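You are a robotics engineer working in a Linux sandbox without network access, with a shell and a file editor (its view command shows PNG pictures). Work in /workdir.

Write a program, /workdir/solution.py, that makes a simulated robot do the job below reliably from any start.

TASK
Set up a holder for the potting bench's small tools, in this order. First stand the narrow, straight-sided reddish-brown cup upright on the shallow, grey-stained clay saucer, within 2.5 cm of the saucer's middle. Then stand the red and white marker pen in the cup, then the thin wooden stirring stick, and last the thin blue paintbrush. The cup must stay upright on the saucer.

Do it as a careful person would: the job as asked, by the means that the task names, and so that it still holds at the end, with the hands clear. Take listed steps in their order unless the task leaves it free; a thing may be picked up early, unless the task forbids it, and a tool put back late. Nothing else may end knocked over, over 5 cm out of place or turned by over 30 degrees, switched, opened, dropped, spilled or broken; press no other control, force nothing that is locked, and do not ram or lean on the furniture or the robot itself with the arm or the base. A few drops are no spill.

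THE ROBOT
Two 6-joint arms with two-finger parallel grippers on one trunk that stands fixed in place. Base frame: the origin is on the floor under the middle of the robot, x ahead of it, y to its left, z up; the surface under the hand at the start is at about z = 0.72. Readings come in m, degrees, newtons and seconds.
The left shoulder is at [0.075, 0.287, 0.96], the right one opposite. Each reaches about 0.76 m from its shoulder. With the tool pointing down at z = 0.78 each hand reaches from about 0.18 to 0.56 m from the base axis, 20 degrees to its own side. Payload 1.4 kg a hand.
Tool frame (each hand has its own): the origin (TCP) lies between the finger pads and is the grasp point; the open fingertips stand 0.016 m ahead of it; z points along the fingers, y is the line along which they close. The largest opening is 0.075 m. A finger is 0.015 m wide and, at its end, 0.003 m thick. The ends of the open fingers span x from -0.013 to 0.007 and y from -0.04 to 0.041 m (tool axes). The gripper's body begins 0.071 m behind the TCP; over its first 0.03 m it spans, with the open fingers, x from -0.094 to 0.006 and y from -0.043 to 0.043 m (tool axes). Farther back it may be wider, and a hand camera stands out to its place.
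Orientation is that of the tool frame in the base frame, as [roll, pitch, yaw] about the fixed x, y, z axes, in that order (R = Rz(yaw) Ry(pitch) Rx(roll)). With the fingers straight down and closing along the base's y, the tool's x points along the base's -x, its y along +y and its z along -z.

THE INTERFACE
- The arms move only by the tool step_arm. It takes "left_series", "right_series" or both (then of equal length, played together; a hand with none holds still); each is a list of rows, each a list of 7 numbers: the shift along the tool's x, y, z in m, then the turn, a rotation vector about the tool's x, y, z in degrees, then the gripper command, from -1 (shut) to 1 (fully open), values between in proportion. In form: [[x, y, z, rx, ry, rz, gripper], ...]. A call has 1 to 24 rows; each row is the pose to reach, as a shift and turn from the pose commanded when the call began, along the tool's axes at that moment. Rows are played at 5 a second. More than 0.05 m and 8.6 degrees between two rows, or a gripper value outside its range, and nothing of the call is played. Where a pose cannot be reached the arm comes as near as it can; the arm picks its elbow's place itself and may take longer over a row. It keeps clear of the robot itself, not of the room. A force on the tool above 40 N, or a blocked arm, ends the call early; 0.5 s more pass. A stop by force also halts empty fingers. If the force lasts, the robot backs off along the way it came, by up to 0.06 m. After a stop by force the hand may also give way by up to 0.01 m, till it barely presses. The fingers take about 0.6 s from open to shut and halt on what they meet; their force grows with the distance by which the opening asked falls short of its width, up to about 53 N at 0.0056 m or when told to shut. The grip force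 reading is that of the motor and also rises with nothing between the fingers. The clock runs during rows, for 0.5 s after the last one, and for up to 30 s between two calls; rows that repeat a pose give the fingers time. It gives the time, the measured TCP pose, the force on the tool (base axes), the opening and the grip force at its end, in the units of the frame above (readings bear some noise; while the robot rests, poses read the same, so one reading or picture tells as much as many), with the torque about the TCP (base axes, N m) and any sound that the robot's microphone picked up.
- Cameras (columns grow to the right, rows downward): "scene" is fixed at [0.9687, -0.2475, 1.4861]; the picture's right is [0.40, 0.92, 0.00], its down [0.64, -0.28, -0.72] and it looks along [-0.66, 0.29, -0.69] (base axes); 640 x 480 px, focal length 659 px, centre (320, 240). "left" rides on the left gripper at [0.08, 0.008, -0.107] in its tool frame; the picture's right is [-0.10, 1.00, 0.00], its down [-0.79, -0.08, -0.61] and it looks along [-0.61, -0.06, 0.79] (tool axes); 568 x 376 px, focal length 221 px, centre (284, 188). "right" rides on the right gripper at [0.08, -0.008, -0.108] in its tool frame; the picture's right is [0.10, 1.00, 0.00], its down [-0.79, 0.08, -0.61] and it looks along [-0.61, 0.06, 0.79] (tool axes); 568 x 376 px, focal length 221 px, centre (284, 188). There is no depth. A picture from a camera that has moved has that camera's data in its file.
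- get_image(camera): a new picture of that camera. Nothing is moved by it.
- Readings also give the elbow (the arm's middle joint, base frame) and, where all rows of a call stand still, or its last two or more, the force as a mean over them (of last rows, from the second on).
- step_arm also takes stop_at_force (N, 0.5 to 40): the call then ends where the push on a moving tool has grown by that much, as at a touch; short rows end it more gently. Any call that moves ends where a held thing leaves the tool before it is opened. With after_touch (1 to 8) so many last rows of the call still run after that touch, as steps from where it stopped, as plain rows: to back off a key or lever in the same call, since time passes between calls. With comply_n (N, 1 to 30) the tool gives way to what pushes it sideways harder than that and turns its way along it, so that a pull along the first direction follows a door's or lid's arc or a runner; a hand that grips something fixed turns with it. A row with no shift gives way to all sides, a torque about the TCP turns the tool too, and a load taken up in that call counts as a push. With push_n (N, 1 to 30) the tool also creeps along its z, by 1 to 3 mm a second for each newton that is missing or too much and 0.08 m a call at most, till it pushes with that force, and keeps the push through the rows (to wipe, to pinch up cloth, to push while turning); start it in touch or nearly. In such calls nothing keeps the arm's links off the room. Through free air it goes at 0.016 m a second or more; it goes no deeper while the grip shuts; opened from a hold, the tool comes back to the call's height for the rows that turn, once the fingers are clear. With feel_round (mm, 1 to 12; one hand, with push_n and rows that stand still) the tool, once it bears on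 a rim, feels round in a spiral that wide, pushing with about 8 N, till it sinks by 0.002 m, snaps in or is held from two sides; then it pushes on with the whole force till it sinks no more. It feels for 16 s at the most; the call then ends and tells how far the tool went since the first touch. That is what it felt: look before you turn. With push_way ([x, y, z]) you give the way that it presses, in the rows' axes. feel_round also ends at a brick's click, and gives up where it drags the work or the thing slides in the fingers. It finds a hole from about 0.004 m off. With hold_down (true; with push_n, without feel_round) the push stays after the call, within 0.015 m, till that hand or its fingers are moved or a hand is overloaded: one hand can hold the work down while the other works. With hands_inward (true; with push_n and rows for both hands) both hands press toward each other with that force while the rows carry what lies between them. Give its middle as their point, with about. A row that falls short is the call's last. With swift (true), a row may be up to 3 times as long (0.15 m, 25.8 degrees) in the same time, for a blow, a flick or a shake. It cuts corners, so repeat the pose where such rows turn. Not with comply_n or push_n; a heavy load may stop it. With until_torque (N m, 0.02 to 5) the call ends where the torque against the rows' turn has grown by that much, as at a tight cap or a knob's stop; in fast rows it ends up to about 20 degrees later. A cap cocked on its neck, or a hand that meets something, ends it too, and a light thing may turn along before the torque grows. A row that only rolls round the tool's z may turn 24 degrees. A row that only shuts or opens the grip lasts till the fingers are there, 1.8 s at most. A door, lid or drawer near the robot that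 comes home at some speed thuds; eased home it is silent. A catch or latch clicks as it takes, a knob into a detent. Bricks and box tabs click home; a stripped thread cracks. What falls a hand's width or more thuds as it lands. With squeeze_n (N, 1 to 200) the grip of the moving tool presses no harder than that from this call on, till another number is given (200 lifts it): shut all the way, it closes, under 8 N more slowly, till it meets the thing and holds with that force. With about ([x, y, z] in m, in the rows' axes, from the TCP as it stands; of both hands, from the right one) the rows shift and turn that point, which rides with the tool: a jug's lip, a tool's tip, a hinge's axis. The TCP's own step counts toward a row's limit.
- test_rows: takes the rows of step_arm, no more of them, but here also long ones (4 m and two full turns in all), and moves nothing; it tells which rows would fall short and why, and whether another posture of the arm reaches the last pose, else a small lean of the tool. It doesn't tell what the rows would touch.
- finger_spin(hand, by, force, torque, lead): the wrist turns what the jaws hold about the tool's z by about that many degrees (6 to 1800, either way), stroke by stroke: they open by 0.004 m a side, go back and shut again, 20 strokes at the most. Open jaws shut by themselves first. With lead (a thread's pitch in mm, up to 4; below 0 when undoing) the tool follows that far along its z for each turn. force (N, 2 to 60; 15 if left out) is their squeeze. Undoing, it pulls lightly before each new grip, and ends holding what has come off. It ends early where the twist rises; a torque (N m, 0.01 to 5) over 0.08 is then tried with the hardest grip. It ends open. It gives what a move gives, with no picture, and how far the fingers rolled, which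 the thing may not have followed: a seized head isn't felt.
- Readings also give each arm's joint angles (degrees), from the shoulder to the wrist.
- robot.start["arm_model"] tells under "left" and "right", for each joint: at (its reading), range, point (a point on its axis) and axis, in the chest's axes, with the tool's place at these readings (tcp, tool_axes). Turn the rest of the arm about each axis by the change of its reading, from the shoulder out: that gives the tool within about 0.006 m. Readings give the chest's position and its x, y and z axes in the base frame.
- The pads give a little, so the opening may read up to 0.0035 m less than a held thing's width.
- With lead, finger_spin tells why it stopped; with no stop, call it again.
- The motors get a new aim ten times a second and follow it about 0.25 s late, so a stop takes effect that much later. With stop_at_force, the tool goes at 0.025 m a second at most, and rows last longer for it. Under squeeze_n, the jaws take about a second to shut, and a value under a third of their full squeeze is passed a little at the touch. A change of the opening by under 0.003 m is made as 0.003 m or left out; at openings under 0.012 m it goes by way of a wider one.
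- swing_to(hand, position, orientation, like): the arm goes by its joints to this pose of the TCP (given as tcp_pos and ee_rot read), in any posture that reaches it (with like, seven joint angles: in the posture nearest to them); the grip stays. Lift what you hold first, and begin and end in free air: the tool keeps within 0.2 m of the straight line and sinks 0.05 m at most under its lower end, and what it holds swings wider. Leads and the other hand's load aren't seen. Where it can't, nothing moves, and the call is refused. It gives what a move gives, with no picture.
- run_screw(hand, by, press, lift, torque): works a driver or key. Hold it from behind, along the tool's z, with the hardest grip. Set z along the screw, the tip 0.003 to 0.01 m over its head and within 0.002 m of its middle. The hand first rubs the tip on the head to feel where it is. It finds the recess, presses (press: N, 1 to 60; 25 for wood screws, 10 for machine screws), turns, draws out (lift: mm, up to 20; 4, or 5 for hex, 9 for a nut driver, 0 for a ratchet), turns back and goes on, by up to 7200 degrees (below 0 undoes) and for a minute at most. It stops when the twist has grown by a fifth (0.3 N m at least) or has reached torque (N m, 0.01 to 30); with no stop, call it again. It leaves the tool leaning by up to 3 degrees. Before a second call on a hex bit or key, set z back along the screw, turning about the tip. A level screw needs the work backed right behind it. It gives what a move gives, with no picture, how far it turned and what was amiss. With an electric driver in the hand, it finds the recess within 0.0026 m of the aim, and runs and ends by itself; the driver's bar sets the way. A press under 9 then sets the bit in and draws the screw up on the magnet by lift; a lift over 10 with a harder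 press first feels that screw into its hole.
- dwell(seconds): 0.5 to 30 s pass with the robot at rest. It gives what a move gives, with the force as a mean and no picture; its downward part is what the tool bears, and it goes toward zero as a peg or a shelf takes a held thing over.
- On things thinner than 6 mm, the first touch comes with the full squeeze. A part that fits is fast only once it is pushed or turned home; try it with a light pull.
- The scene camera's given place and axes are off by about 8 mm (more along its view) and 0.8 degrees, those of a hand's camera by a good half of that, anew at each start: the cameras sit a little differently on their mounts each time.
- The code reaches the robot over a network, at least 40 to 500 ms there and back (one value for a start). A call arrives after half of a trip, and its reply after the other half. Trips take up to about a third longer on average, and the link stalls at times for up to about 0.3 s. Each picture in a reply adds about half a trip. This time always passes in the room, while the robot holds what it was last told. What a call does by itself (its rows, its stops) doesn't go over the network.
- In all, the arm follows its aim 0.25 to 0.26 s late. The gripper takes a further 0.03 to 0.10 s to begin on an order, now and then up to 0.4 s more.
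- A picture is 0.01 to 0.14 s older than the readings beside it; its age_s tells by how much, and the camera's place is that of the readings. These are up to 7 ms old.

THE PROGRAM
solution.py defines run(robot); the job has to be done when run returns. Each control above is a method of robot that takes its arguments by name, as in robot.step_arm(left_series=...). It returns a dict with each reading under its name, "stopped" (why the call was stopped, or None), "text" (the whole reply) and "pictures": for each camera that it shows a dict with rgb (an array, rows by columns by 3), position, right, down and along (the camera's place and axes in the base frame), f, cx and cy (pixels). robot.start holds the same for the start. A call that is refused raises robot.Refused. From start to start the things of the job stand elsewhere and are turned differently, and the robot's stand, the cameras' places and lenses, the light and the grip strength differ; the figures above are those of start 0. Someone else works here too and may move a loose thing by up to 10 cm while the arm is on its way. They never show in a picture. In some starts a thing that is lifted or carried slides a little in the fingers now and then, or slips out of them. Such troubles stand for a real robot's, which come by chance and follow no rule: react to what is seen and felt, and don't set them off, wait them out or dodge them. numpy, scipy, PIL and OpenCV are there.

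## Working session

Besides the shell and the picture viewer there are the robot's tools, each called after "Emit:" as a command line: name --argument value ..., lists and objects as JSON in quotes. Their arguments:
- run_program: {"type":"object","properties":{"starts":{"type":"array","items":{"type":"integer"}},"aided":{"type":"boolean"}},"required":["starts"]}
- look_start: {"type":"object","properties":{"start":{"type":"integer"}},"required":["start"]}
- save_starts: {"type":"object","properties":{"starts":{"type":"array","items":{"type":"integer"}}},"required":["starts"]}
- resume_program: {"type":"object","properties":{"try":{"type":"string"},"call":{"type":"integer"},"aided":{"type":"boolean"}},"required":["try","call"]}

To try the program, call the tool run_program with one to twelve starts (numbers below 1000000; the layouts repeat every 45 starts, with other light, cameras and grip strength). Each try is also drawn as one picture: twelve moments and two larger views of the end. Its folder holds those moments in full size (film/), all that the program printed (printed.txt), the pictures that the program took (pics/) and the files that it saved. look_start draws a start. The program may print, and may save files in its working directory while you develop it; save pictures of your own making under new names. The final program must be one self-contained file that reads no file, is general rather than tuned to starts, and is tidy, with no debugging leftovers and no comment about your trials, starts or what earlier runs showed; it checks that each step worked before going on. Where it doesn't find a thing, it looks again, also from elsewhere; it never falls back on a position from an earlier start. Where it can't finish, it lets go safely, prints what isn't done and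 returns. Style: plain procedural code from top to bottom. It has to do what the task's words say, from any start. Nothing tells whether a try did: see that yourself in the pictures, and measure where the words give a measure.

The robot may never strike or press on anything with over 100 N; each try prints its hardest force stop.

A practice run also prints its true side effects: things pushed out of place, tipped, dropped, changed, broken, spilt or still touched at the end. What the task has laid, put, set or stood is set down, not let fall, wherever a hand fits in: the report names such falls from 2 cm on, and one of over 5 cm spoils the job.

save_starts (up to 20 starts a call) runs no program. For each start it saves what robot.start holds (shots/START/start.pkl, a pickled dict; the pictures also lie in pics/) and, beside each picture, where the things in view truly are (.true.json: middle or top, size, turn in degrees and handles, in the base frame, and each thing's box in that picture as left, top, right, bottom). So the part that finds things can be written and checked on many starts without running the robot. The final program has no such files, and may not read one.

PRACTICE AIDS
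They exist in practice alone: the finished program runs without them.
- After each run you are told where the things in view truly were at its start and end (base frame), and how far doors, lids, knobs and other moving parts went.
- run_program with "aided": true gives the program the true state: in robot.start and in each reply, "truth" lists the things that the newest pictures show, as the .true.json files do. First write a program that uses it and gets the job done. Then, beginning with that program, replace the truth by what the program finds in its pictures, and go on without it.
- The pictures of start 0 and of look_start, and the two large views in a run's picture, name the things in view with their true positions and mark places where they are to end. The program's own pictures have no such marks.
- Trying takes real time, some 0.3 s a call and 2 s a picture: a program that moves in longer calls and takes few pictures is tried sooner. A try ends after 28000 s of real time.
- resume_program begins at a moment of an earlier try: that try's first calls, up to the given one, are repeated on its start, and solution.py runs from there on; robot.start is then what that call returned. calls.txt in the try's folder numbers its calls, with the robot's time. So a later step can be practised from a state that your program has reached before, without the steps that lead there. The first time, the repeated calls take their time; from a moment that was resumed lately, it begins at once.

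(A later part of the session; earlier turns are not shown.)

```bash
cd /workdir && cat src/20_bench.py src/30_things.py
```

```text
# ---------------------------------------------------------------- where the hands truly are

MAP_STEP = 0.0015
MAP = np.dstack(np.meshgrid(np.arange(0.03, 0.95, MAP_STEP), np.arange(-0.7, 0.7, MAP_STEP), BENCH, indexing="ij")).astype(np.float32)
MATCH_ERROR = 0.0006
JOINT_OFFSET = np.array([1, 1, 1, 3, 3, 3]) * DEG
JOINT_PLAY = np.array([0.2, 0.3, 0.3, 0.5, 0.5, 0.5]) * DEG
POSE_PLAY = np.repeat([0.002, 0.3 * DEG], 3)
FINGER_BACK = np.array([(12, 2.3), (7, 3.2), (0, 4.5), (-11, 6.4), (-20, 9.6), (-32, 14.5), (-44, 19.5)]) / 1000  # z, thickness
FINGER_SLOPE = np.array([(-8, 12.6), (-12, 8.2), (-16, 3.7), (-20, -1.5), (-27, -12.4), (-34, -23)]) / 1000  # x, z


def flatten(view):
    """The bench's fine texture as seen from straight above, and where the view shows it."""
    sight = MAP - view.t.astype(np.float32)
    ahead = sight @ view.R.astype(np.float32)
    depth = np.maximum(ahead[..., 2], 0.02)
    pixels = ahead[..., :2] * (float(view.f) / depth)[..., None] + view.centre.astype(np.float32)
    seen = cv2.remap(cv2.erode(view.bench_coloured, np.ones((5, 5), np.uint8)), pixels, None, cv2.INTER_NEAREST) > 0
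    seen &= (depth > 0.02) & (-sight[..., 2] > 0.3 * norm(sight))
    sharp, soft = (cv2.remap(from_bytes(m), pixels, None, cv2.INTER_LINEAR) for m in view.maps[:2, LIGHT])
    softness = np.clip((MAP_STEP * float(view.f) / depth - 1) / 1.5, 0, 1)
    weight = seen.astype(np.float32)
    light = (sharp + softness * (soft - sharp)) * weight
    fine, coarse = (cv2.GaussianBlur(light, (0, 0), s) / np.maximum(cv2.GaussianBlur(weight, (0, 0), s), 1e-3) for s in (1, 7))
    return Record(texture=(fine - coarse) * weight, seen=seen)


def extend_map(w, view):
    part = flatten(view)
    new = part.seen & ~w.map.seen
    w.map.texture[new], w.map.seen[new] = part.texture[new], True


def match_patches(w, view, half, reach, stride):
    """Where patches of the view seem to lie on the bench, and where the map has them."""
    part = flatten(view)
    filled, mapped = (cv2.blur(m.seen.astype(np.float32), (2 * half + 1,) * 2) for m in (part, w.map))
    edge = half + reach
    pairs = []
    for i, j in np.argwhere(((filled > 0.85) & (mapped > 0.6))[edge:-edge:stride, edge:-edge:stride]) * stride + edge:
        likeness = cv2.matchTemplate(w.map.texture[i - edge:i + edge + 1, j - edge:j + edge + 1],
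                                     part.texture[i - half:i + half + 1, j - half:j + half + 1], cv2.TM_CCOEFF_NORMED)
        _, peak, _, (b, a) = cv2.minMaxLoc(likeness)
        if peak > 0.45 and 0 < min(a, b) and max(a, b) < 2 * reach:
            before, after = likeness[[a - 1, a], [b, b - 1]], likeness[[a + 1, a], [b, b + 1]]
            shift = np.array([a, b]) - reach + (before - after) / (2 * (before + after) - 4 * peak - 1e-9)
            pairs.append([MAP[i, j], MAP[i, j] + np.r_[shift * MAP_STEP, 0]])
    return np.reshape(pairs, (-1, 2, 3)).swapaxes(0, 1)


def gap_covariance(hand, first, second):
    """How the gaps between read and true pose go together; each row is a posture and its age."""
    near = np.exp(-norm(first[:, None] - second[None]) / 1.5)
    joints = JOINT_OFFSET**2 + near[..., None] * JOINT_PLAY**2
    blocks = np.einsum("aik,abk,bjk->aibj", jacobian(hand, first[:, :6]), joints, jacobian(hand, second[:, :6]))
    return blocks.reshape(6 * len(first), -1) + np.kron(near, np.diag(POSE_PLAY**2))


def sighted_postures(arm):
    return np.array([np.r_[view.q, 0.03 * age] for age, view in enumerate(reversed(arm.sights))])[::-1]


def expected_gap(arm, q):
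    """The gap from read to true pose at those motor angles, as the matched pictures imply."""
    if not arm.sights:
        return np.zeros_like(q)
    known = sighted_postures(arm)
    doubt = gap_covariance(arm.hand, known, known) + block_diag(*(view.doubt for view in arm.sights))
    weights = np.linalg.solve(doubt, np.concatenate([view.gap for view in arm.sights]))
    asked = np.pad(q.reshape(-1, 6), ((0, 0), (0, 1)))
    return (gap_covariance(arm.hand, asked, known) @ weights).reshape(q.shape)


def true_pose(arm):
    return displaced(forward(arm.hand, arm.q), expected_gap(arm, arm.q))


def motor_angles(arm, pose):
    q = inverse(arm.hand, *pose)
    for _ in range(3):
        q = inverse(arm.hand, *displaced(pose, -expected_gap(arm, q)))
    return q


def place_camera(arm, view, gap):
    p, R = displaced(forward(arm.hand, view.q), gap)
    view.t, view.R = p + R @ arm.lens, R @ arm.mount[1]


def match_errors(arm, view, gap, points):
    place_camera(arm, view, gap)
    return (back_project(view, view.matched) - points)[:, :2].ravel() / MATCH_ERROR


def register(w, arm, view):
    """Place a hand's picture on the map. If it shows enough of the bench, it counts as a sight of the hand."""
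    gap = guess = expected_gap(arm, view.q)
    for half, reach, stride in ((18, 36, 16), (14, 10, 12), (12, 4, 10))[len(arm.sights) > 2:]:
        place_camera(arm, view, gap)
        seeming, points = match_patches(w, view, half, reach, stride)
        agree = np.zeros(len(points), bool)
        if len(points) >= 10:
            agree = cv2.findHomography(seeming[:, :2], points[:, :2], cv2.RANSAC, reach * 0.0001 + 0.0012)[1][:, 0] > 0
        if agree.sum() < 10:
            break
        view.matched, view.points = project(view, seeming[agree]), points[agree]
        solved = least_squares(lambda x: np.r_[match_errors(arm, view, x, view.points), (x - guess) / (10 * POSE_PLAY)],
                               gap, loss="soft_l1", x_scale=POSE_PLAY)
        gap = solved.x
    view.exact = agree.sum() >= max(30, len(agree) / 2)
    if view.exact:
        view.gap, view.doubt = gap, 6 * np.linalg.inv(solved.jac.T @ solved.jac) + np.diag((0.15 * POSE_PLAY) ** 2)
        arm.sights.append(Record(**{**vars(view), "maps": None, "bench_coloured": None}))
    place_camera(arm, view, expected_gap(arm, view.q))


def find_lens(arm, views):
    """The camera's true place in the tool frame, from the outline of the open fingers."""
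    probes = []
    for side in (1, -1):
        face = side * FULL_OPENING / 2
        probes += [[(0.007, face + side * thickness, z), (0, side, 0.3)] for z, thickness in FINGER_BACK]
        probes += [[(x, face + side * 0.0005, z), (0, -side, 0)] for x, z in FINGER_SLOPE]
        probes += [[(0.007, face + side * 0.0015, 0.015), (0.6, 0, 0.8)]]
    points, outward = np.swapaxes(probes, 0, 1)
    camera = Record(t=np.zeros(3), R=arm.mount[1], f=views[0].f, centre=views[0].centre)
    outward = unit(project(camera, points - arm.lens + 1e-4 * outward) - project(camera, points - arm.lens))

    def score(lens, blur):
        pixels, step = project(camera, points - lens[:, None]), (1.2 + blur) * outward
        contrast = [read_maps(view, pixels + step, LIGHT, blur) - read_maps(view, pixels - step, LIGHT, blur) for view in views]
        return np.clip(contrast, -0.2, 0.7).mean((0, 2)) - 0.002 * norm((lens - arm.mount[0]) / 0.005) ** 2

    return climb(score, arm.mount[0], [0.006] * 3, (2, 2, 1, 1, 0, 0, 0), 1000)[0]


def true_up_scene_camera(w, scene):
    """The scene camera's pose at which the hands' pictures agree with a flat bench and with the arms."""
    arms = [arm for arm in w.arms.values() if arm.sights]
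    sights = [(arm, view, project(scene, view.points)) for arm in arms for view in arm.sights]
    doubt = block_diag(*(gap_covariance(arm.hand, sighted_postures(arm), sighted_postures(arm)) for arm in arms))
    whiten = np.linalg.inv(np.linalg.cholesky(block_diag(np.diag(np.repeat([0.01, 0.8 * DEG], 3) ** 2), doubt)))

    def errors(x):
        camera = shifted(scene, x[:6])
        matches = [match_errors(arm, view, gap, back_project(camera, pixels)) / 2
                   for (arm, view, pixels), gap in zip(sights, x[6:].reshape(-1, 6))]
        return np.concatenate([whiten @ x] + matches)

    start = np.concatenate([np.zeros(6)] + [view.gap for _, view, _ in sights])
    return shifted(scene, least_squares(errors, start, x_scale=0.003).x[:6])
# ---------------------------------------------------------------- finding things

def sides(start, end, radii, count, channel, weight=1.0):
    """Outline samples (height, radius, angle, channel, weight) along both sides of a round body."""
    return [(start + (end - start) * k, np.interp(k, (0, 1), radii), angle, channel, weight)
            for k in (np.arange(count) + 0.5) / count for angle in (0, np.pi)]


def arc(height, radius, first, last, count, channel, weight=1.0):
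    """Outline samples on a circle; 90 degrees is where it bulges toward the top in a picture."""
    return [(height, radius, angle * DEG, channel, weight) for angle in np.linspace(first, last, count)]


def shape(length, radius, tint, tint_at, outline):
    outline = np.array(outline, np.float32)
    outline[:, 4] /= np.abs(outline[:, 4]).sum()
    return Record(length=length, radius=radius, tint=tint, tint_at=tint_at, outline=outline.T)


CUP_BORE, CUP_FLOOR, SAUCER_FLOOR = 0.026, 0.005, 0.005
SHAPES = {
    "cup": shape(0.08, 0.03, CLAY, 0.05,
                 sides(0.005, 0.078, (0.03, 0.03), 8, CLAY) + arc(0.079, 0.03, 15, 165, 7, CLAY, 0.6)
                 + arc(0.001, 0.029, 200, 340, 7, CLAY, 0.7) + arc(0.08, CUP_BORE, 10, 350, 18, LIGHT, -1)
                 + arc(0.08, 0.03, 15, 345, 12, LIGHT, 0.5)),
    "saucer": shape(0.02, 0.07, CLAY, 0.01,
                    arc(0.02, 0.07, -20, 200, 24, CLAY) + arc(0.02, 0.07, 210, 330, 10, CLAY, 0.3)
                    + arc(0.02, 0.07, 205, 335, 12, LIGHT, 0.7)),
    "marker": shape(0.135, 0.009, RED, 0.022,
                    sides(0.003, 0.044, (0.009, 0.009), 5, RED) + sides(0.05, 0.126, (0.0085, 0.0085), 7, WHITE, 0.8)
                    + sides(0.129, 0.135, (0.007, 0.007), 1, RED) + arc(0.001, 0.007, 240, 300, 3, RED)
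                    + arc(0.135, 0.006, 60, 120, 3, RED)),
    "stick": shape(0.181, 0.004, WOOD, 0.09,
                   sides(0, 0.181, (0.004, 0.004), 16, WOOD) + arc(0, 0.003, 270, 270, 1, WOOD, 3)
                   + arc(0.181, 0.003, 90, 90, 1, WOOD, 3)),
    "brush": shape(0.225, 0.0045, BLUE, 0.09,
                   sides(0, 0.13, (0.0017, 0.0045), 11, BLUE) + sides(0.13, 0.165, (0.0045, 0.0037), 4, BLUE)
                   + sides(0.199, 0.217, (0.003, 0.002), 2, WOOD) + arc(0, 0.001, 270, 270, 1, BLUE, 2)
                   + arc(0.165, 0.001, 90, 90, 1, BLUE, 4)),
}
RODS = ("marker", "stick", "brush")
CUP_DEPTH = SHAPES["cup"].length - CUP_FLOOR
SEEN, FOUND = 0.22, 0.38  # least quality of a fit where a thing is expected, and anywhere else


def ends(name, thing):
    return thing.foot + np.outer([0, SHAPES[name].length], thing.axis)


def outline_score(name, foot, axis, view, blur, above=0.0):
    """How well each pose's outline above that height parts the thing's colours from the rest, from 0 to about 1."""
    height, radius, angle, channel, weight = SHAPES[name].outline
    weight = weight * (foot[:, 2:] + height * axis[:, 2:] > above)
    foot, axis = ((foot - view.t) @ view.R).astype(np.float32), (axis @ view.R).astype(np.float32)
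    middle = foot + axis * (SHAPES[name].length / 2)
    sight, across = unit(middle), unit(np.cross(axis, middle))
    endwise = dot(axis, sight)[:, None]
    upward = unit(axis - endwise * sight)
    bulge = np.cross(axis, across)
    bulge *= np.where(dot(bulge, upward) < 0, -1, 1).astype(np.float32)[:, None]
    cos, sin = np.cos(angle), np.sin(angle)
    is_side = np.abs(sin) < 1e-3
    tangent = 1 / np.sqrt(np.maximum(1 - (radius / np.maximum(np.abs(dot(foot, bulge)), 1e-3)[:, None]) ** 2, 0.5))
    sideways = radius * cos * np.where(is_side, tangent, 1)
    flat_cos = cos * (np.abs(endwise) + 0.05)
    step = (1.3 + 1.2 * blur) * middle[:, 2:] / view.f
    pair = []
    for reach in (-np.minimum(step, np.where(is_side, radius, 1)), step):
        reach = reach / np.hypot(flat_cos, sin)
        x, y, z = (foot[:, i, None] + height * axis[:, i, None] + (sideways + reach * flat_cos) * across[:, i, None]
                   + radius * sin * bulge[:, i, None] + reach * sin * upward[:, i, None] for i in range(3))
        scale = view.f / np.maximum(z, 1e-4)
        pair.append(read_maps(view, np.dstack([x * scale, y * scale]) + view.centre, channel, blur))
    inside, outside = pair
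    contrast = np.where(channel == LIGHT, np.clip(2.5 * (inside - outside), -1, 1),
                        inside - np.where(channel == CLAY, 1, 1.4) * outside)
    return dot(np.nan_to_num(contrast), weight) / np.maximum(np.abs(weight).sum(1), 0.3)


def fit(name, state, views, to_pose, starts, spread, penalty, keep, above=0.0):
    """The pose to_pose(x) that fits all views best, searched from the most promising starts."""
    def score(x, blur):
        foot, axis = to_pose(x)
        return sum(outline_score(name, foot, axis, view, blur, above) for view in views) - penalty(x)

    coarse = 2 if name in RODS else 1
    rough = in_batches(lambda x: score(x, coarse), starts, 1000)
    found = []
    for _ in range(keep):
        x = starts[np.argmax(rough)]
        found.append(climb(score, x, spread, (coarse, coarse, 1, 1, 0, 0, 0)))
        rough[norm((starts - x) / spread) < 3] = -np.inf
    x, total = climb(score, max(found, key=lambda f: f[1])[0], 0.4 * np.array(spread), (1, 0, 0, 0, 0))
    foot, axis = to_pose(x[None])
    scores = [outline_score(name, foot, axis, view, 0, above)[0] for view in views]
    return Record(foot=foot[0], axis=axis[0], state=state, total=total, quality=max(scores), eye=views[np.argmax(scores)].t)


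def fit_near(name, state, views, to_pose, x, doubt, spread):
    """The best pose within about that doubt of x; what the views leave open stays as it is."""
    starts = x + RNG.normal(size=(3000, len(x))) * doubt * RNG.uniform(0.3, 2, (3000, 1))
    return fit(name, state, views, to_pose, starts, spread, lambda y: 0.02 * np.log1p(((y - x) / doubt) ** 2).sum(1), 2)


def tinted_spots(name, views, height, count):
    """Random points on a level plane that show the thing's main colour in one of the views."""
    spots = [np.array([[0.4, 0.0, height]])]
    for view in views:
        tint = from_bytes(view.maps[0, SHAPES[name].tint])
        if name in RODS:
            tint = tint - cv2.GaussianBlur(tint, (0, 0), 10)
        points = back_project(view, np.argwhere(tint > 0.3)[:, ::-1], height)
        spots.append(points[in_work_area(points)])
    spots = np.unique(np.round(np.concatenate(spots) / 0.002), axis=0) * 0.002
    return spots[RNG.integers(len(spots), size=count)]


def find_lying(name, views, near=None):
    """A thing that lies on the bench, anywhere or close to a pose."""
    body, spread = SHAPES[name], [0.005, 0.005, 0.04]

    def to_pose(x):
        axis = heading(x[:, 2])
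        return np.c_[x[:, :2], np.full(len(x), BENCH + body.radius)] - body.tint_at * axis, axis

    if near:
        x = np.r_[(near.foot + body.tint_at * near.axis)[:2], azimuth(near.axis)]
        return fit_near(name, "lying", views, to_pose, x, [0.004, 0.004, 0.03], spread)
    starts = np.c_[tinted_spots(name, views, BENCH + body.radius, 30000)[:, :2], RNG.uniform(-np.pi, np.pi, 30000)]
    return fit(name, "lying", views, to_pose, starts, spread, lambda x: 0, 6)


def find_standing(name, views, saucer=None, near=None):
    """The cup or the saucer, upright, anywhere or close to a pose."""
    def to_pose(x):
        on_saucer = norm(x - saucer.foot[:2]) < 0.05 if saucer else np.zeros(len(x))
        return np.c_[x, BENCH + SAUCER_FLOOR * on_saucer], np.tile(UP, (len(x), 1))

    if near:
        return fit_near(name, "standing", views, to_pose, near.foot[:2], [0.006, 0.006], [0.004, 0.004])
    starts = tinted_spots(name, views, BENCH + SHAPES[name].tint_at, 12000)[:, :2]
    starts = starts + RNG.normal(size=starts.shape) * SHAPES[name].radius / 3
    return fit(name, "standing", views, to_pose, starts, [0.004, 0.004], lambda x: 0, 4)


def find_propped(name, views, flat):
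    """A thing that rests on other things, from the flat pose that looks like it in one view."""
    body = SHAPES[name]
    anchor = flat.foot + body.tint_at * flat.axis
    sight = unit(flat.eye - anchor)
    frame = triad(flat.axis, sight)

    def to_pose(x):
        axis = turn(x[:, 3:] @ frame[:, 1:].T) @ flat.axis
        return anchor + x[:, :1] * axis + x[:, 1:2] * sight + x[:, 2:3] * frame[:, 2] - body.tint_at * axis, axis

    def penalty(x):
        foot, axis = to_pose(x)
        lowest = foot[:, 2] + np.minimum(body.length * axis[:, 2], 0) - body.radius * norm(axis[:, :2]) - BENCH
        return 0.1 * len(views) ** 0.5 + 60 * np.maximum(-lowest - 0.002, 0) + 2 * np.maximum(lowest, 0)

    starts = RNG.uniform([-0.02, 0, -0.002, -0.02, -1.2], [0.02, 0.12, 0.002, 0.02, 1.2], (12000, 5))
    starts[::2] *= [1, 0.3, 1, 1, 0.3]
    return fit(name, "propped", views, to_pose, starts, [0.005, 0.004, 0.002, 0.02, 0.05], penalty, 3)


def find_in_cup(name, views, cup):
    """A rod that stands in the cup either way up, from the part that shows above the rim."""
    body = SHAPES[name]

    def to_pose(x):
        foot = cup.foot + np.c_[x[:, :2], CUP_FLOOR + np.abs(x[:, 4])]
        axis = unit(np.c_[x[:, 2:4] - x[:, :2], CUP_DEPTH - np.abs(x[:, 4])])
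        flip = x[:, 5:] > 0
        return foot + flip * body.length * axis, np.where(flip, -axis, axis)

    def penalty(x):
        outside = np.maximum(np.maximum(norm(x[:, :2]), norm(x[:, 2:4])) + body.radius - CUP_BORE - 0.002, 0)
        return 60 * outside + 8 * np.abs(x[:, 4])

    offsets = heading(RNG.uniform(0, 2 * np.pi, (4000, 2)))[..., :2] * RNG.uniform(0, 1, (4000, 2, 1)) ** 0.3
    starts = np.c_[offsets.reshape(-1, 4) * (CUP_BORE - body.radius), np.zeros(4000), RNG.choice([-1, 1], 4000)]
    return fit(name, "in cup", views, to_pose, starts, [0.004] * 4 + [0.002, 0.01], penalty, 4,
               cup.foot[2] + SHAPES["cup"].length + 0.003)


def find_close(name, views, thing, pivot, across, above=0.0):
    """A thing close to a pose; most likely it has slid along itself or swung about the line across through the pivot."""
    frame = triad(thing.axis, across)

    def to_pose(x):
        swing = turn(x[:, 3:] @ frame[:, 1:].T)
        return pivot + swing @ (thing.foot - pivot) + x[:, :3] @ frame.T, swing @ thing.axis

    doubt = np.array([0.006, 0.003, 0.003, 0.08, 0.02])
    starts = RNG.normal(size=(6000, 5)) * doubt * RNG.uniform(0.3, [3, 1.5, 1.5, 3, 1.5], (6000, 5))
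    return fit(name, thing.state, views, to_pose, starts, [0.004, 0.002, 0.002, 0.03, 0.015],
               lambda x: 0.02 * np.log1p((x / doubt) ** 2).sum(1) + 0.01 * ((x / doubt)[:, [1, 2, 4]] ** 2).sum(1), 3, above)


def find_anywhere(w, name, views):
    """The best fit of a thing in any state that it can be in, or None if it is not to be seen."""
    cup, found = w.things.get("cup"), []
    if name not in RODS:
        found.append(find_standing(name, views, w.things.get("saucer") if name == "cup" else None))
    elif cup and cup.state == "standing":
        found.append(find_in_cup(name, views, cup))
    if name != "saucer":
        found.append(find_lying(name, views))
        propped = find_propped(name, views, found[-1])
        if ends(name, propped)[:, 2].max() > BENCH + SHAPES[name].radius + 0.008:
            found.append(propped)
    best = max(found, key=lambda thing: thing.total)
    return best if best.quality > FOUND else None


def find_again(w, name, views):
    """A thing where it was, or where someone has put it since, or None if it is not to be seen."""
    old = w.things[name]
    if old.state == "in cup":
        near = elsewhere = find_in_cup(name, views, w.things["cup"])
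    elif old.state == "propped":
        near = elsewhere = find_close(name, views, old, ends(name, old).mean(0), np.cross(old.axis, UP))
    elif old.state == "lying":
        near, elsewhere = find_lying(name, views, old), find_lying(name, views)
    else:
        saucer = w.things["saucer"] if name == "cup" else None
        near, elsewhere = find_standing(name, views, saucer, old), find_standing(name, views, saucer)
    if elsewhere.quality > FOUND and elsewhere.total > near.total + 0.1:
        return elsewhere
    return near if near.quality > SEEN else None
```

```bash
cd /workdir && cat src/40_room.py src/50_motion.py src/60_plan.py
```

```text
# ---------------------------------------------------------------- room for the arms

VOXEL = 0.008
COLUMNS = np.dstack(np.meshgrid(np.arange(0.04, 0.95, VOXEL), np.arange(-0.7, 0.7, VOXEL), BENCH, indexing="ij"))
LEVELS = np.arange(0, 0.38, VOXEL)
BEAM_FRONT, BEAM_SIDE, BEAM_TOP = 0.172, 0.43, 0.865
HOME_ZONE = np.array([(0, -0.48), (0.38, -0.46), (0.46, -0.3), (0.46, 0.3), (0.38, 0.46), (0, 0.48)])
FINGER_SPHERES = [(x, thickness / 2, z, radius) for z, thickness, radius, xs in (  # in mm, from a finger's inner face
    (12, 2.5, 2.5, (-4, 0, 4)), (5, 3.6, 3.5, (-10, -3.5, 3)), (-4, 5, 4.5, (-17, -7, 2.5)), (-16, 8, 6.5, (-24, -11.5, 0.5)),
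    (-30, 14, 9, (-33, -17, -2)), (-46, 20, 12, (-52, -29, -5)), (-66, 26, 15, (-80, -56, -32, -8))) for x in xs]
BODY_SPHERES = [(x, y, -88, 20) for x in (-76, -44, -12) for y in (-32, 0, 32)] + [
    (-44, 0, -120, 35), (-44, 0, -160, 40), (-85, 0, -108, 20), (20, 0, -115, 18), (52, 0, -122, 18), (88, 0, -120, 26)]
HAND_SPHERES = np.array([(x, side * y, z, radius, side * 1000) for x, y, z, radius in FINGER_SPHERES for side in (1, -1)]
                        + [sphere + (0,) for sphere in BODY_SPHERES]) / 1000
LINK_RADII = np.array([0.042, 0.045, 0.04, 0.04, 0.05, 0.045])


def inside_hull(points, spots):
    sides = ConvexHull(points).equations
    return (spots @ sides[:, :2].T + sides[:, 2]).max(-1) < -VOXEL


def bare_bench(views):
    """For each view, the map's cells at which it shows the same flat texture as a view from elsewhere."""
    parts = [flatten(view) for view in views]
    for part in parts:
        part.texture = np.clip(part.texture - cv2.GaussianBlur(part.texture, (0, 0), 4), -0.08, 0.08)
    bare = np.zeros((len(views),) + MAP.shape[:2], np.uint8)
    for i, j in combinations(range(len(views)), 2):
        if norm(views[i].t - views[j].t) > 0.05:
            both = parts[i].seen & parts[j].seen
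            a, b = parts[i].texture * both, parts[j].texture * both
            ab, aa, bb = (cv2.GaussianBlur(m, (0, 0), 4) for m in (a * b, a * a, b * b))
            bare[[i, j]] |= both & (ab > 0.7 * np.sqrt(aa * bb) + 1e-5)
    return [cv2.morphologyEx(m, cv2.MORPH_OPEN, np.ones((7, 7), np.uint8)) for m in bare]


def obstacle_heights(w, views):
    """For each column over the bench, how high it is filled with what the views cannot see the bench past.

    The things of the job are left out, and a wall keeps the arms between the robot and them.
    """
    heights, columns = np.ones(COLUMNS.shape[:2]), COLUMNS[..., :2]
    for view, bare in zip(views, bare_bench(views)):
        above = view.t[2] - BENCH
        for level in LEVELS[LEVELS < above - 0.05]:
            cells = (view.t[:2] + (columns - view.t[:2]) * above / (above - level) - MAP[0, 0, :2]) / MAP_STEP
            free = cv2.remap(bare, cells[..., ::-1].astype(np.float32), None, cv2.INTER_NEAREST) > 0
            heights[free] = np.minimum(heights[free], level)
    heights[~inside_hull(np.r_[w.bare_spots, 5 * w.bare_spots], columns) | (heights < 0.012)] = 0
    heights = ndimage.grey_closing(ndimage.grey_opening(heights, 2), 3)
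    zone = [HOME_ZONE]
    for name, thing in w.things.items():
        heights[np.min([distance_to(name, thing, COLUMNS + level * UP) for level in LEVELS], 0) < 0.02] = 0
        zone += [(end + 0.15 * heading(np.arange(12) * 30 * DEG))[:, :2] for end in ends(name, thing)]
    return np.where(inside_hull(np.concatenate(zone), columns), heights, 1)


def map_obstacles(w, heights):
    """Note the distance of each voxel from columns of those heights and from the robot's beam and mast."""
    x, y = COLUMNS[..., 0], np.abs(COLUMNS[..., 1])
    heights = np.maximum(heights, (BEAM_TOP - BENCH) * ((x < BEAM_FRONT) & (y < BEAM_SIDE)) + ((x < 0.05) & (y < 0.06)))
    w.distances = ndimage.distance_transform_edt(LEVELS >= heights[..., None]) * VOXEL - VOXEL / 2


def distance_to(name, thing, points):
    """From a thing's bounding cylinder, less the saucer's hollow; below zero inside it."""
    body = SHAPES[name]
    along = (points - thing.foot) @ thing.axis
    radial = norm(points - thing.foot - along[..., None] * thing.axis) - body.radius
    length = np.interp(radial, (-0.02, -0.006), (SAUCER_FLOOR, body.length)) if name == "saucer" else body.length
    axial = np.abs(along - length / 2) - length / 2
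    return np.hypot(np.maximum(radial, 0), np.maximum(axial, 0)) + np.minimum(np.maximum(radial, axial), 0)


def clearance(w, points, ignored):
    """Distance to the nearest obstacle or thing."""
    cells = np.moveaxis(points - COLUMNS[0, 0], -1, 0) / VOXEL
    gaps = [distance_to(name, thing, points) for name, thing in w.things.items() if name != ignored]
    return np.min(gaps + [ndimage.map_coordinates(w.distances, cells, order=1, mode="nearest")], 0)


def arm_spheres(hand, q, opening, load=None):
    """Centres and radii of spheres that cover the arm and what it holds."""
    p, R, (shoulder, elbow, fourth, wrist, fifth_axis) = forward(hand, q)
    centres = HAND_SPHERES[:, :3] + np.outer(HAND_SPHERES[:, 4], [0, opening / 2, 0])
    radii = HAND_SPHERES[:, 3]
    if load:
        body = SHAPES[load.name]
        ring = body.radius * heading(np.arange(6) * 60 * DEG) @ triad(load.axis, np.array([0.0, 1.0, 0.0]))[:, [1, 2, 0]].T
        skin = np.concatenate([load.foot + k * body.length * load.axis + ring for k in np.linspace(0, 1, 9)])
        centres, radii = np.r_[centres, skin], np.r_[radii, np.full(len(skin), 0.007)]
    links = [wrist - 0.04 * fifth_axis, fourth, (2 * fourth + elbow) / 3, (fourth + 2 * elbow) / 3, elbow, (elbow + shoulder) / 2]
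    centres = np.concatenate([p[..., None, :] + centres @ np.swapaxes(R, -1, -2), np.stack(links, -2)], -2)
    return centres, np.r_[radii, LINK_RADII]


def present_spheres(arm):
    return arm_spheres(arm.hand, inverse(arm.hand, *true_pose(arm)), arm.opening, arm.load)


def room(w, hand, q, opening, others, load=None, taking=None):
    """The arm's least clearance at each posture: 0 is a touch and 1 is comfortable, more for bigger parts.

    While a thing is being taken, that thing does not count and the fingertips may touch the bench.
    """
    def least(postures):
        centres, radii = arm_spheres(hand, postures, opening, load)
        gaps = np.where((radii < 0.007) & bool(taking), 1, centres[..., 2] - BENCH - 0.7 * np.maximum(radii - 0.015, 0))
        gaps = np.minimum(gaps, clearance(w, centres, taking))
        from_others = (cdist(centres.reshape(-1, 3), others[0]) - others[1]).min(1) - 0.015
        return ((np.minimum(gaps, from_others.reshape(gaps.shape)) - radii) / (0.005 + 0.5 * radii)).min(-1)

    return in_batches(least, q.reshape(-1, 6), 100).reshape(q.shape[:-1])


# ---------------------------------------------------------------- moving and looking

ROW_SHIFT, ROW_TURN = 0.036, 6.5 * DEG
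JOINT_LAG = np.array([0.18, 0.72, 0.38, 0.37, 0.3, 0.28]) * DEG
SQUEEZE = 22


class Trouble(Exception):
    """A step cannot go on as planned."""


def read_pose(reply, hand):
    return np.array(reply[hand + "_tcp_pos"]), Rotation.from_euler("xyz", reply[hand + "_ee_rot"], degrees=True).as_matrix()


def note_reply(w, reply):
    w.reply = reply
    for hand, arm in w.arms.items():
        arm.q, arm.width = inverse(hand, *read_pose(reply, hand)), reply[hand + "_grip_width"]


def take_aim(w, arm):
    """Make the pose that the arm is in its commanded pose, from which rows are counted."""
    position, orientation, joints = (list(w.reply[arm.hand + key]) for key in ("_tcp_pos", "_ee_rot", "_joint angles"))
    arm.aim = inverse(arm.hand, *read_pose(w.reply, arm.hand))
    note_reply(w, w.robot.swing_to(hand=arm.hand, position=position, orientation=orientation, like=joints))


def play(w, arm, aims):
    """Command those motor angles as rows, with the arm's present grip."""
    p0, R0, _ = forward(arm.hand, arm.aim)
    p, R, _ = forward(arm.hand, aims)
    grip = 2 * arm.opening / FULL_OPENING - 1
    rows = np.c_[(p - p0) @ R0, rotvec(R0.T @ R) / DEG, np.full(len(p), grip)]
    note_reply(w, w.robot.step_arm(**{arm.hand + "_series": rows.tolist()}, squeeze_n=SQUEEZE))
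    arm.aim = aims[-1]
    reason = w.reply["stopped"]
    if not reason and np.abs(arm.aim - arm.q).max() > 6 * DEG:
        reason = "it fell short"
    if reason:
        take_aim(w, arm)
        raise Trouble(f"the {arm.hand} arm stopped: {reason}")
    if arm.load and not holds(arm, arm.load.name):
        raise Trouble(f"the {arm.load.name} slipped out of the fingers")


def holds(arm, name):
    diameter = 2 * SHAPES[name].radius
    return max(0.002, diameter - 0.009) < arm.width < diameter + 0.005


def set_grip(w, arm, opening):
    arm.opening = opening
    play(w, arm, np.tile(arm.aim, (3, 1)))


def straight_line(start, end, count=30):
    return displaced(start, np.linspace(0, 1, count)[:, None] * pose_gap(end, start))


def glide(w, arm, poses, pace=1.0, touching=False):
    """Ease the true tool along those poses, leading each joint by its sag and by the lag of its friction."""
    path = motor_angles(arm, poses)
    if joint_room(path).min() < -8 * DEG:
        raise Trouble(f"the {arm.hand} arm cannot reach")
    path += np.linspace(1, 0, len(path))[:, None] * (arm.q - path[0])
    steps = pose_gap(forward(arm.hand, path[1:]), forward(arm.hand, path[:-1]))
    effort = np.r_[0, np.cumsum(np.maximum(norm(steps[:, :3]) / ROW_SHIFT, norm(steps[:, 3:]) / ROW_TURN) + 1e-9)] / pace
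    marks = np.linspace(0, effort[-1], int(effort[-1] / 13) + 2)
    for begin, end in zip(marks, marks[1:]):
        share = np.linspace(0, 1, int(1.5 * (end - begin)) + 4)[1:]
        at = begin + (end - begin) * share**2 * (3 - 2 * share)
        q = np.stack([np.interp(at, effort, joint) for joint in path.T], 1)
        way = np.sign(q[-1] - (q[len(q) // 2] if len(q) > 5 else arm.q)) * (np.abs(q - arm.q).max(0) > 0.15 * DEG)
        lead = arm.aim - arm.q
        lead = lead + np.minimum(np.arange(1, len(q) + 1) / 2, 1)[:, None] * (arm.sag + way * JOINT_LAG - lead)
        play(w, arm, np.r_[q + lead, (q + lead)[-1:]])
        if not touching:
            arm.sag = np.clip(arm.sag + 0.5 * (q[-1] - arm.q), -2 * DEG, 2 * DEG)


def move_straight(w, arm, pose, pace=0.3, tolerance=np.inf, touching=False):
    """Move the true tool there in a straight line, and correct it until it is within the tolerance; returns the miss."""
    for _ in range(4):
        glide(w, arm, straight_line(true_pose(arm), pose), pace, touching)
        miss = norm(true_pose(arm)[0] - pose[0])
        if miss > 0.025:
            raise Trouble(f"something is in the way of the {arm.hand} hand")
        if miss < tolerance:
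            break
    return miss


def look(w, *cameras):
    """New views, with the true poses of their cameras."""
    views = []
    for name in cameras:
        view = make_view(name, w.robot.get_image(camera=name)["pictures"][name])
        if name == "scene":
            view.t, view.R, view.exact = w.scene.t, w.scene.R, True
        else:
            arm = w.arms[name]
            R = view.R @ arm.mount[1].T
            arm.q = view.q = inverse(name, view.t - R @ arm.mount[0], R)
            register(w, arm, view)
        views.append(view)
    return views


# ---------------------------------------------------------------- planning

PLACE = {"cup": "saucer", "marker": "cup", "stick": "cup", "brush": "cup"}
GRIP_AT = {"cup": (0.042, 0.06), "marker": (0.1, 0.124), "stick": (0.125, 0.168), "brush": (0.135, 0.185)}
OPENING = {"cup": FULL_OPENING, "marker": 0.04, "stick": 0.028, "brush": 0.028}
HOVER = {"cup": 0.08, "marker": 0.05, "stick": 0.05, "brush": 0.05}
CLOSE_OVER = {"cup": 0.045, "marker": 0.022, "stick": 0.014, "brush": 0.014}
STAGES = {"saucer": (0.045, 0.024, 0.01), "cup": (CUP_DEPTH + 0.035, CUP_DEPTH + 0.01, CUP_DEPTH - 0.025), "bench": (0.04,)}
FINGERTIP_CORNERS = np.array([[0.006, 0, 0.0145], [-0.005, 0, 0.015]])
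LEAST_MARGIN = 0.4


def merit(margin):
    """Flat where a margin is ample and steep where it is not."""
    return -np.exp(-2 * np.maximum(margin, 0)) + 2 * np.minimum(margin, 0) - 0.5 * (margin < LEAST_MARGIN)


def search(score, low, high, tries=3000):
    """The best point of a box by score(points), and its score."""
    low, high = np.array(low, float), np.array(high, float)
    samples = RNG.uniform(low, high, (tries, len(low)))
    found = [climb(lambda x, _: score(np.clip(x, low, high)), x, 0.1 * (high - low), range(9), 100)
             for x in samples[np.argsort(-in_batches(score, samples, 300))[:2]]]
    x, value = max(found, key=lambda f: f[1])
    return np.clip(x, low, high), value


def margins(w, hand, name, poses, others):
    """The least joint margin and the least room over several poses of each candidate for handling a thing."""
    q = np.stack([inverse(hand, *pose) for pose in poses])
    joints = joint_room(q).min(0) / (15 * DEG)
    space = np.full(len(joints), -1.0)
    space[joints > 0] = room(w, hand, q[:, joints > 0], OPENING[name], others, taking=name).min(0).clip(-1)
    return np.stack([joints, space])


def holding_pose(load, foot, axis, across):
    """The tool pose that puts its load there, with the fingers closing along across."""
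    R = triad(axis, across) @ np.swapaxes(triad(load.axis, np.array([0.0, 1.0, 0.0])), -1, -2)
    return foot - apply(R, load.foot), R


def grasp(name, thing, plan, x):
    """The load and the tool pose for grips x: place along the thing, tilt toward its foot and spin about it.

    On the plan's side 1 the thing's foot points to the hand's camera, on side -1 away from it.
    """
    along, tilt, spin = x[..., 0, None], x[..., 1, None], x[..., 2, None]
    axis = np.concatenate([-plan.side * np.cos(tilt), 0 * tilt, -np.sin(tilt)], -1)
    first, depth = np.array([1.0, 0.0, 0.0]), 0 * tilt
    if thing.state != "standing":
        down = np.concatenate([-plan.side * np.sin(tilt), 0 * tilt, np.cos(tilt)], -1)
        tips = (down @ FINGERTIP_CORNERS.T).max(-1, keepdims=True) - 0.003 * (thing.state == "propped")
        first, depth = triad(thing.axis, -UP)[:, 1], np.maximum(tips - SHAPES[name].radius, 0) / np.cos(tilt)
    load = Record(name=name, foot=depth * UP - along * axis, axis=axis, side=plan.side, flip=plan.flip,
                  state="standing" if name == "cup" and thing.axis[2] > 0.7 else "lying")
    approach = np.cos(spin) * first + np.sin(spin) * np.cross(thing.axis, first)
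    return load, holding_pose(load, thing.foot, thing.axis, plan.side * np.cross(thing.axis, approach))


def goal_box(name, place):
    """Limits of a goal: a spin, then a spot on the bench or a rod's offsets at the cup's floor and rim."""
    if place == "bench":
        return [-4, 0.25, -0.4], [4, 0.6, 0.4]
    offsets = [CUP_BORE - SHAPES[name].radius] * 4 if place == "cup" else []
    return -np.r_[4, offsets], np.r_[4, offsets]


def goal_on_bench(w, load, y):
    body, way = SHAPES[load.name], heading(y[..., 0])
    middle = np.concatenate([y[..., 1:], BENCH + 0 * y[..., :1]], -1)
    if load.state == "standing":
        pose = holding_pose(load, middle, UP, way)
    else:
        pose = holding_pose(load, middle + body.radius * UP - body.length / 2 * way, way, load.side * np.cross(UP, way))
    line = middle[..., None, :] + np.linspace(-0.5, 0.5, 7)[:, None] * body.length * way[..., None, :]
    from_bare = cdist(line.reshape(-1, 3)[:, :2], w.bare_spots).min(1).reshape(line.shape[:-1]).max(-1)
    space = clearance(w, line, load.name).min(-1) - body.radius
    return pose, UP, merit(space / 0.07) + merit((0.04 - from_bare) / 0.015)


def goal_in_cup(w, load, y):
    cup, body = w.things["cup"], SHAPES[load.name]
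    at_floor, at_rim = (np.concatenate([y[..., i:i + 2], 0 * y[..., :1]], -1) for i in (1, 3))
    bottom, axis = cup.foot + (CUP_FLOOR + 0.001) * UP + at_floor, unit(CUP_DEPTH * UP + at_rim - at_floor)
    pose = holding_pose(load, bottom + load.flip * body.length * axis, -axis if load.flip else axis, heading(y[..., 0]))
    value = 2 * merit((CUP_BORE - body.radius - np.maximum(norm(at_floor) - 0.004, norm(at_rim))) / 0.01)
    line = bottom[..., None, :] + np.linspace(0, body.length + 0.05, 40)[:, None] * axis[..., None, :]
    away = unit(cup.foot * [1, 1, 0])
    for name, thing in w.things.items():
        if thing.state == "in cup":
            value = value + 1.5 * merit((distance_to(name, thing, line).min(-1) - body.radius + 0.004) / 0.009)
        elif name in RODS and name != load.name:
            offset = (cup.foot - ends(name, thing).mean(0)) * [1, 1, 0]
            away = away + unit(offset) * np.clip(2.5 - norm(offset) / 0.08, 0, 1)
    return pose, axis / axis[..., 2:], value + 0.3 * np.tanh(axis @ unit(away) / 0.15) * (load.name != RODS[-1])


def goal_poses(w, load, place, y):
    """For goals y: the tool poses at the stages on the way down, at the bottom and backed off, and the merit of that way."""
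    if place == "saucer":
        pose, way, value = holding_pose(load, w.things["saucer"].foot + SAUCER_FLOOR * UP, UP, heading(y[..., 0])), UP, 0
    else:
        pose, way, value = (goal_in_cup if place == "cup" else goal_on_bench)(w, load, y)
    p, R = pose
    back = (p - 0.07 * R[..., 2] + 0.015 * UP, R) if place == "cup" else raised(pose, HOVER[load.name])
    return [(p + height * way, R) for height in STAGES[place]], pose, back, value


def plan_transfer(w, name, place, least=LEAST_MARGIN):
    """The hand, the grip and the goal that leave the most room to take the thing and to set it down, or None."""
    thing, length, plans = w.things[name], SHAPES[name].length, []
    along = np.array((0.36 * length, GRIP_AT[name][1]) if place == "bench" else GRIP_AT[name])
    tilts = (15 * DEG if thing.state == "standing" else -40 * DEG, 90 * DEG if name == "cup" else 40 * DEG)
    spins, level_grip = ((-0.15, 0.15), 15) if thing.state == "lying" else ((-4, 4), 3)
    for hand, side, flip in product(HANDS, (1, -1), (False, True) if name in ("marker", "stick") else (False,)):
        plan, others = Record(hand=hand, side=side, flip=flip, place=place), resting_spheres(OTHER[hand])

        def judge(x):
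            load, pose = grasp(name, thing, plan, x)
            stages, down, back, value = goal_poses(w, load, place, x[:, 3:])
            rooms = np.r_[margins(w, hand, name, [pose, raised(pose, HOVER[name])], others),
                          margins(w, hand, name, [stages[0], down, back], others)]
            for tried in w.tried_grips:
                value = value - np.exp(-norm(pose_gap(pose, tried) / np.repeat([0.04, 30 * DEG], 3)) ** 2)
            return value + merit(rooms).sum(0) - level_grip * pose[1][:, 2, 1] ** 2, rooms.min(0)

        grips = zip(length - along[::-1] if flip else along, tilts, spins)
        x, plan.value = search(lambda x: judge(x)[0], *(np.r_[grip, goal] for grip, goal in zip(grips, goal_box(name, place))))
        plan.grip, plan.goal = x[:3], x[3:]
        if judge(x[None])[1][0] > least:
            plans.append(plan)
    return max(plans, key=lambda plan: plan.value, default=None)


def plan_goal(w, arm, place, last=None):
    """The goal for the load as it now sits in the hand, close to the last goal if there is one."""
    load, others = arm.load, resting_spheres(OTHER[arm.hand])

    def judge(y):
        stages, down, back, value = goal_poses(w, load, place, y)
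        rooms = margins(w, arm.hand, load.name, [stages[0], down, back], others)
        change = 0 if last is None else 3 * (1 - np.cos(y[:, 0] - last[0])) + norm(y[:, 1:] - last[1:]) ** 2 / 0.05**2
        return value + merit(rooms).sum(0) - change, rooms.min(0)

    y = search(lambda y: judge(y)[0], *goal_box(load.name, place))[0]
    if judge(y[None])[1][0] < LEAST_MARGIN / 2:
        raise Trouble(f"the {load.name} cannot be brought to the {place} as it is held")
    return y


def plan_view(w, arm, points, others, unlike):
    """A pose from which the hand's camera shows those points clear of the other arm and unlike other cameras do."""
    middle = points.mean(0)

    def score(q):
        p, R, _ = forward(arm.hand, q)
        lens = p + R @ arm.lens
        seen = (points - lens[:, None]) @ (R @ arm.mount[1])
        u, v = np.moveaxis(arm.focal * seen[..., :2] / np.maximum(seen[..., 2:], 0.02), -1, 0)
        free = np.minimum.reduce([280 - np.abs(u), v + 185, np.interp(np.abs(u), (80, 225), (-50, 65)) - v]).min(1)
        value = merit(np.maximum(free / 35, free / 250)) + merit(joint_room(q) / (15 * DEG)) - 5 * np.maximum(norm(lens - middle), 0.2)
        for camera in unlike:
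            value += 1.5 * norm(np.cross(unit((lens - middle)[:, :2] @ np.eye(2, 3)), unit((camera.t - middle) * [1, 1, 0])))
        good = free > -50
        sight = points - lens[good, None]
        to_spheres = others[0] - lens[good, None]
        share = np.clip(sight @ np.swapaxes(to_spheres, 1, 2) / dot(sight, sight)[..., None], 0, 0.85)
        unhidden = (norm(to_spheres[:, None] - share[..., None] * sight[:, :, None]) - others[1]).min((1, 2))
        value[good] += 6 + 0.5 * merit(unhidden / 0.02 + 0.5) + 2 * merit(room(w, arm.hand, q[good], FULL_OPENING, others) / 2)
        return value

    q = search(score, np.array([-70, -30, 35, -70, -70, -110]) * DEG, np.array([70, 70, 150, 80, 70, 110]) * DEG, 6000)[0]
    return forward(arm.hand, q)[:2]


def has_room(w, arm, pose, least):
    q, others = inverse(arm.hand, *pose), present_spheres(w.arms[OTHER[arm.hand]])
    return joint_room(q) > 0 and room(w, arm.hand, q, max(arm.opening, arm.width), others) > least


def travel(w, arm, pose):
    """Go to a pose by the joints, by way of one or two other postures where things are in the way."""
    start, end = inverse(arm.hand, *true_pose(arm)), inverse(arm.hand, *pose)
    others, opening = present_spheres(w.arms[OTHER[arm.hand]]), max(arm.opening, arm.width)
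    share = np.linspace(0, 1, 17)[:, None]
    at_start, at_end = room(w, arm.hand, np.array([start, end]), opening, others, arm.load)
    if not has_room(w, arm, pose, 0):
        raise Trouble(f"there is no room for the {arm.hand} hand")

    def judge(x):
        vias = start + np.array([[1], [2]]) / 3 * (end - start) + x.reshape(-1, 2, 6)
        stops = np.concatenate([np.tile(start, (len(x), 1, 1)), vias, np.tile(end, (len(x), 1, 1))], 1)
        path = (stops[:, :-1, None] + share * np.diff(stops, axis=1)[:, :, None]).reshape(len(x), -1, 6)
        p = forward(arm.hand, path)[0]
        needed = np.minimum(np.minimum(at_start + 30 * norm(p - p[:, :1]), at_end + 30 * norm(p - p[:, -1:])) - 0.15, 1.2)
        lack = np.maximum(needed - room(w, arm.hand, path, opening, others, arm.load), 0)
        lack += np.maximum(4 - joint_room(vias).min(1, keepdims=True) / DEG, 0) / 10
        return -lack.max(1) - 3 * lack.mean(1) - 0.1 * norm(x), lack.max(1), stops

    stops = [start, end]
    if judge(np.zeros((1, 12)))[1][0] > 0:
        for spread in (0.12, 0.25, 0.4):
            x = climb(lambda x, _: judge(x)[0], np.zeros(12), [spread] * 12, range(8), 60)[0]
            _, (lack,), (stops,) = judge(x[None])
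            if lack < 0.3:
                break
        else:
            raise Trouble(f"there is no free way for the {arm.hand} hand")
    for first, last in zip(stops, stops[1:]):
        glide(w, arm, forward(arm.hand, first + share * (last - first))[:2], 0.7 if arm.load else 1.0)


def aimed(hand, x, y, z, yaw, pitch, roll):
    """A tool pose: y and the turns are mirrored for the right hand, the pitch is from straight down, in degrees."""
    side = 1 if hand == "left" else -1
    R = Rotation.from_euler("ZYZ", [side * yaw, 180 - pitch, side * roll], degrees=True).as_matrix()
    return np.array([x, side * y, z]), R


def rest_pose(hand):
    return aimed(hand, 0.29, 0.3, 1.0, 0, 0, 0)


def resting_spheres(hand):
    return arm_spheres(hand, inverse(hand, *rest_pose(hand)), FULL_OPENING)
```

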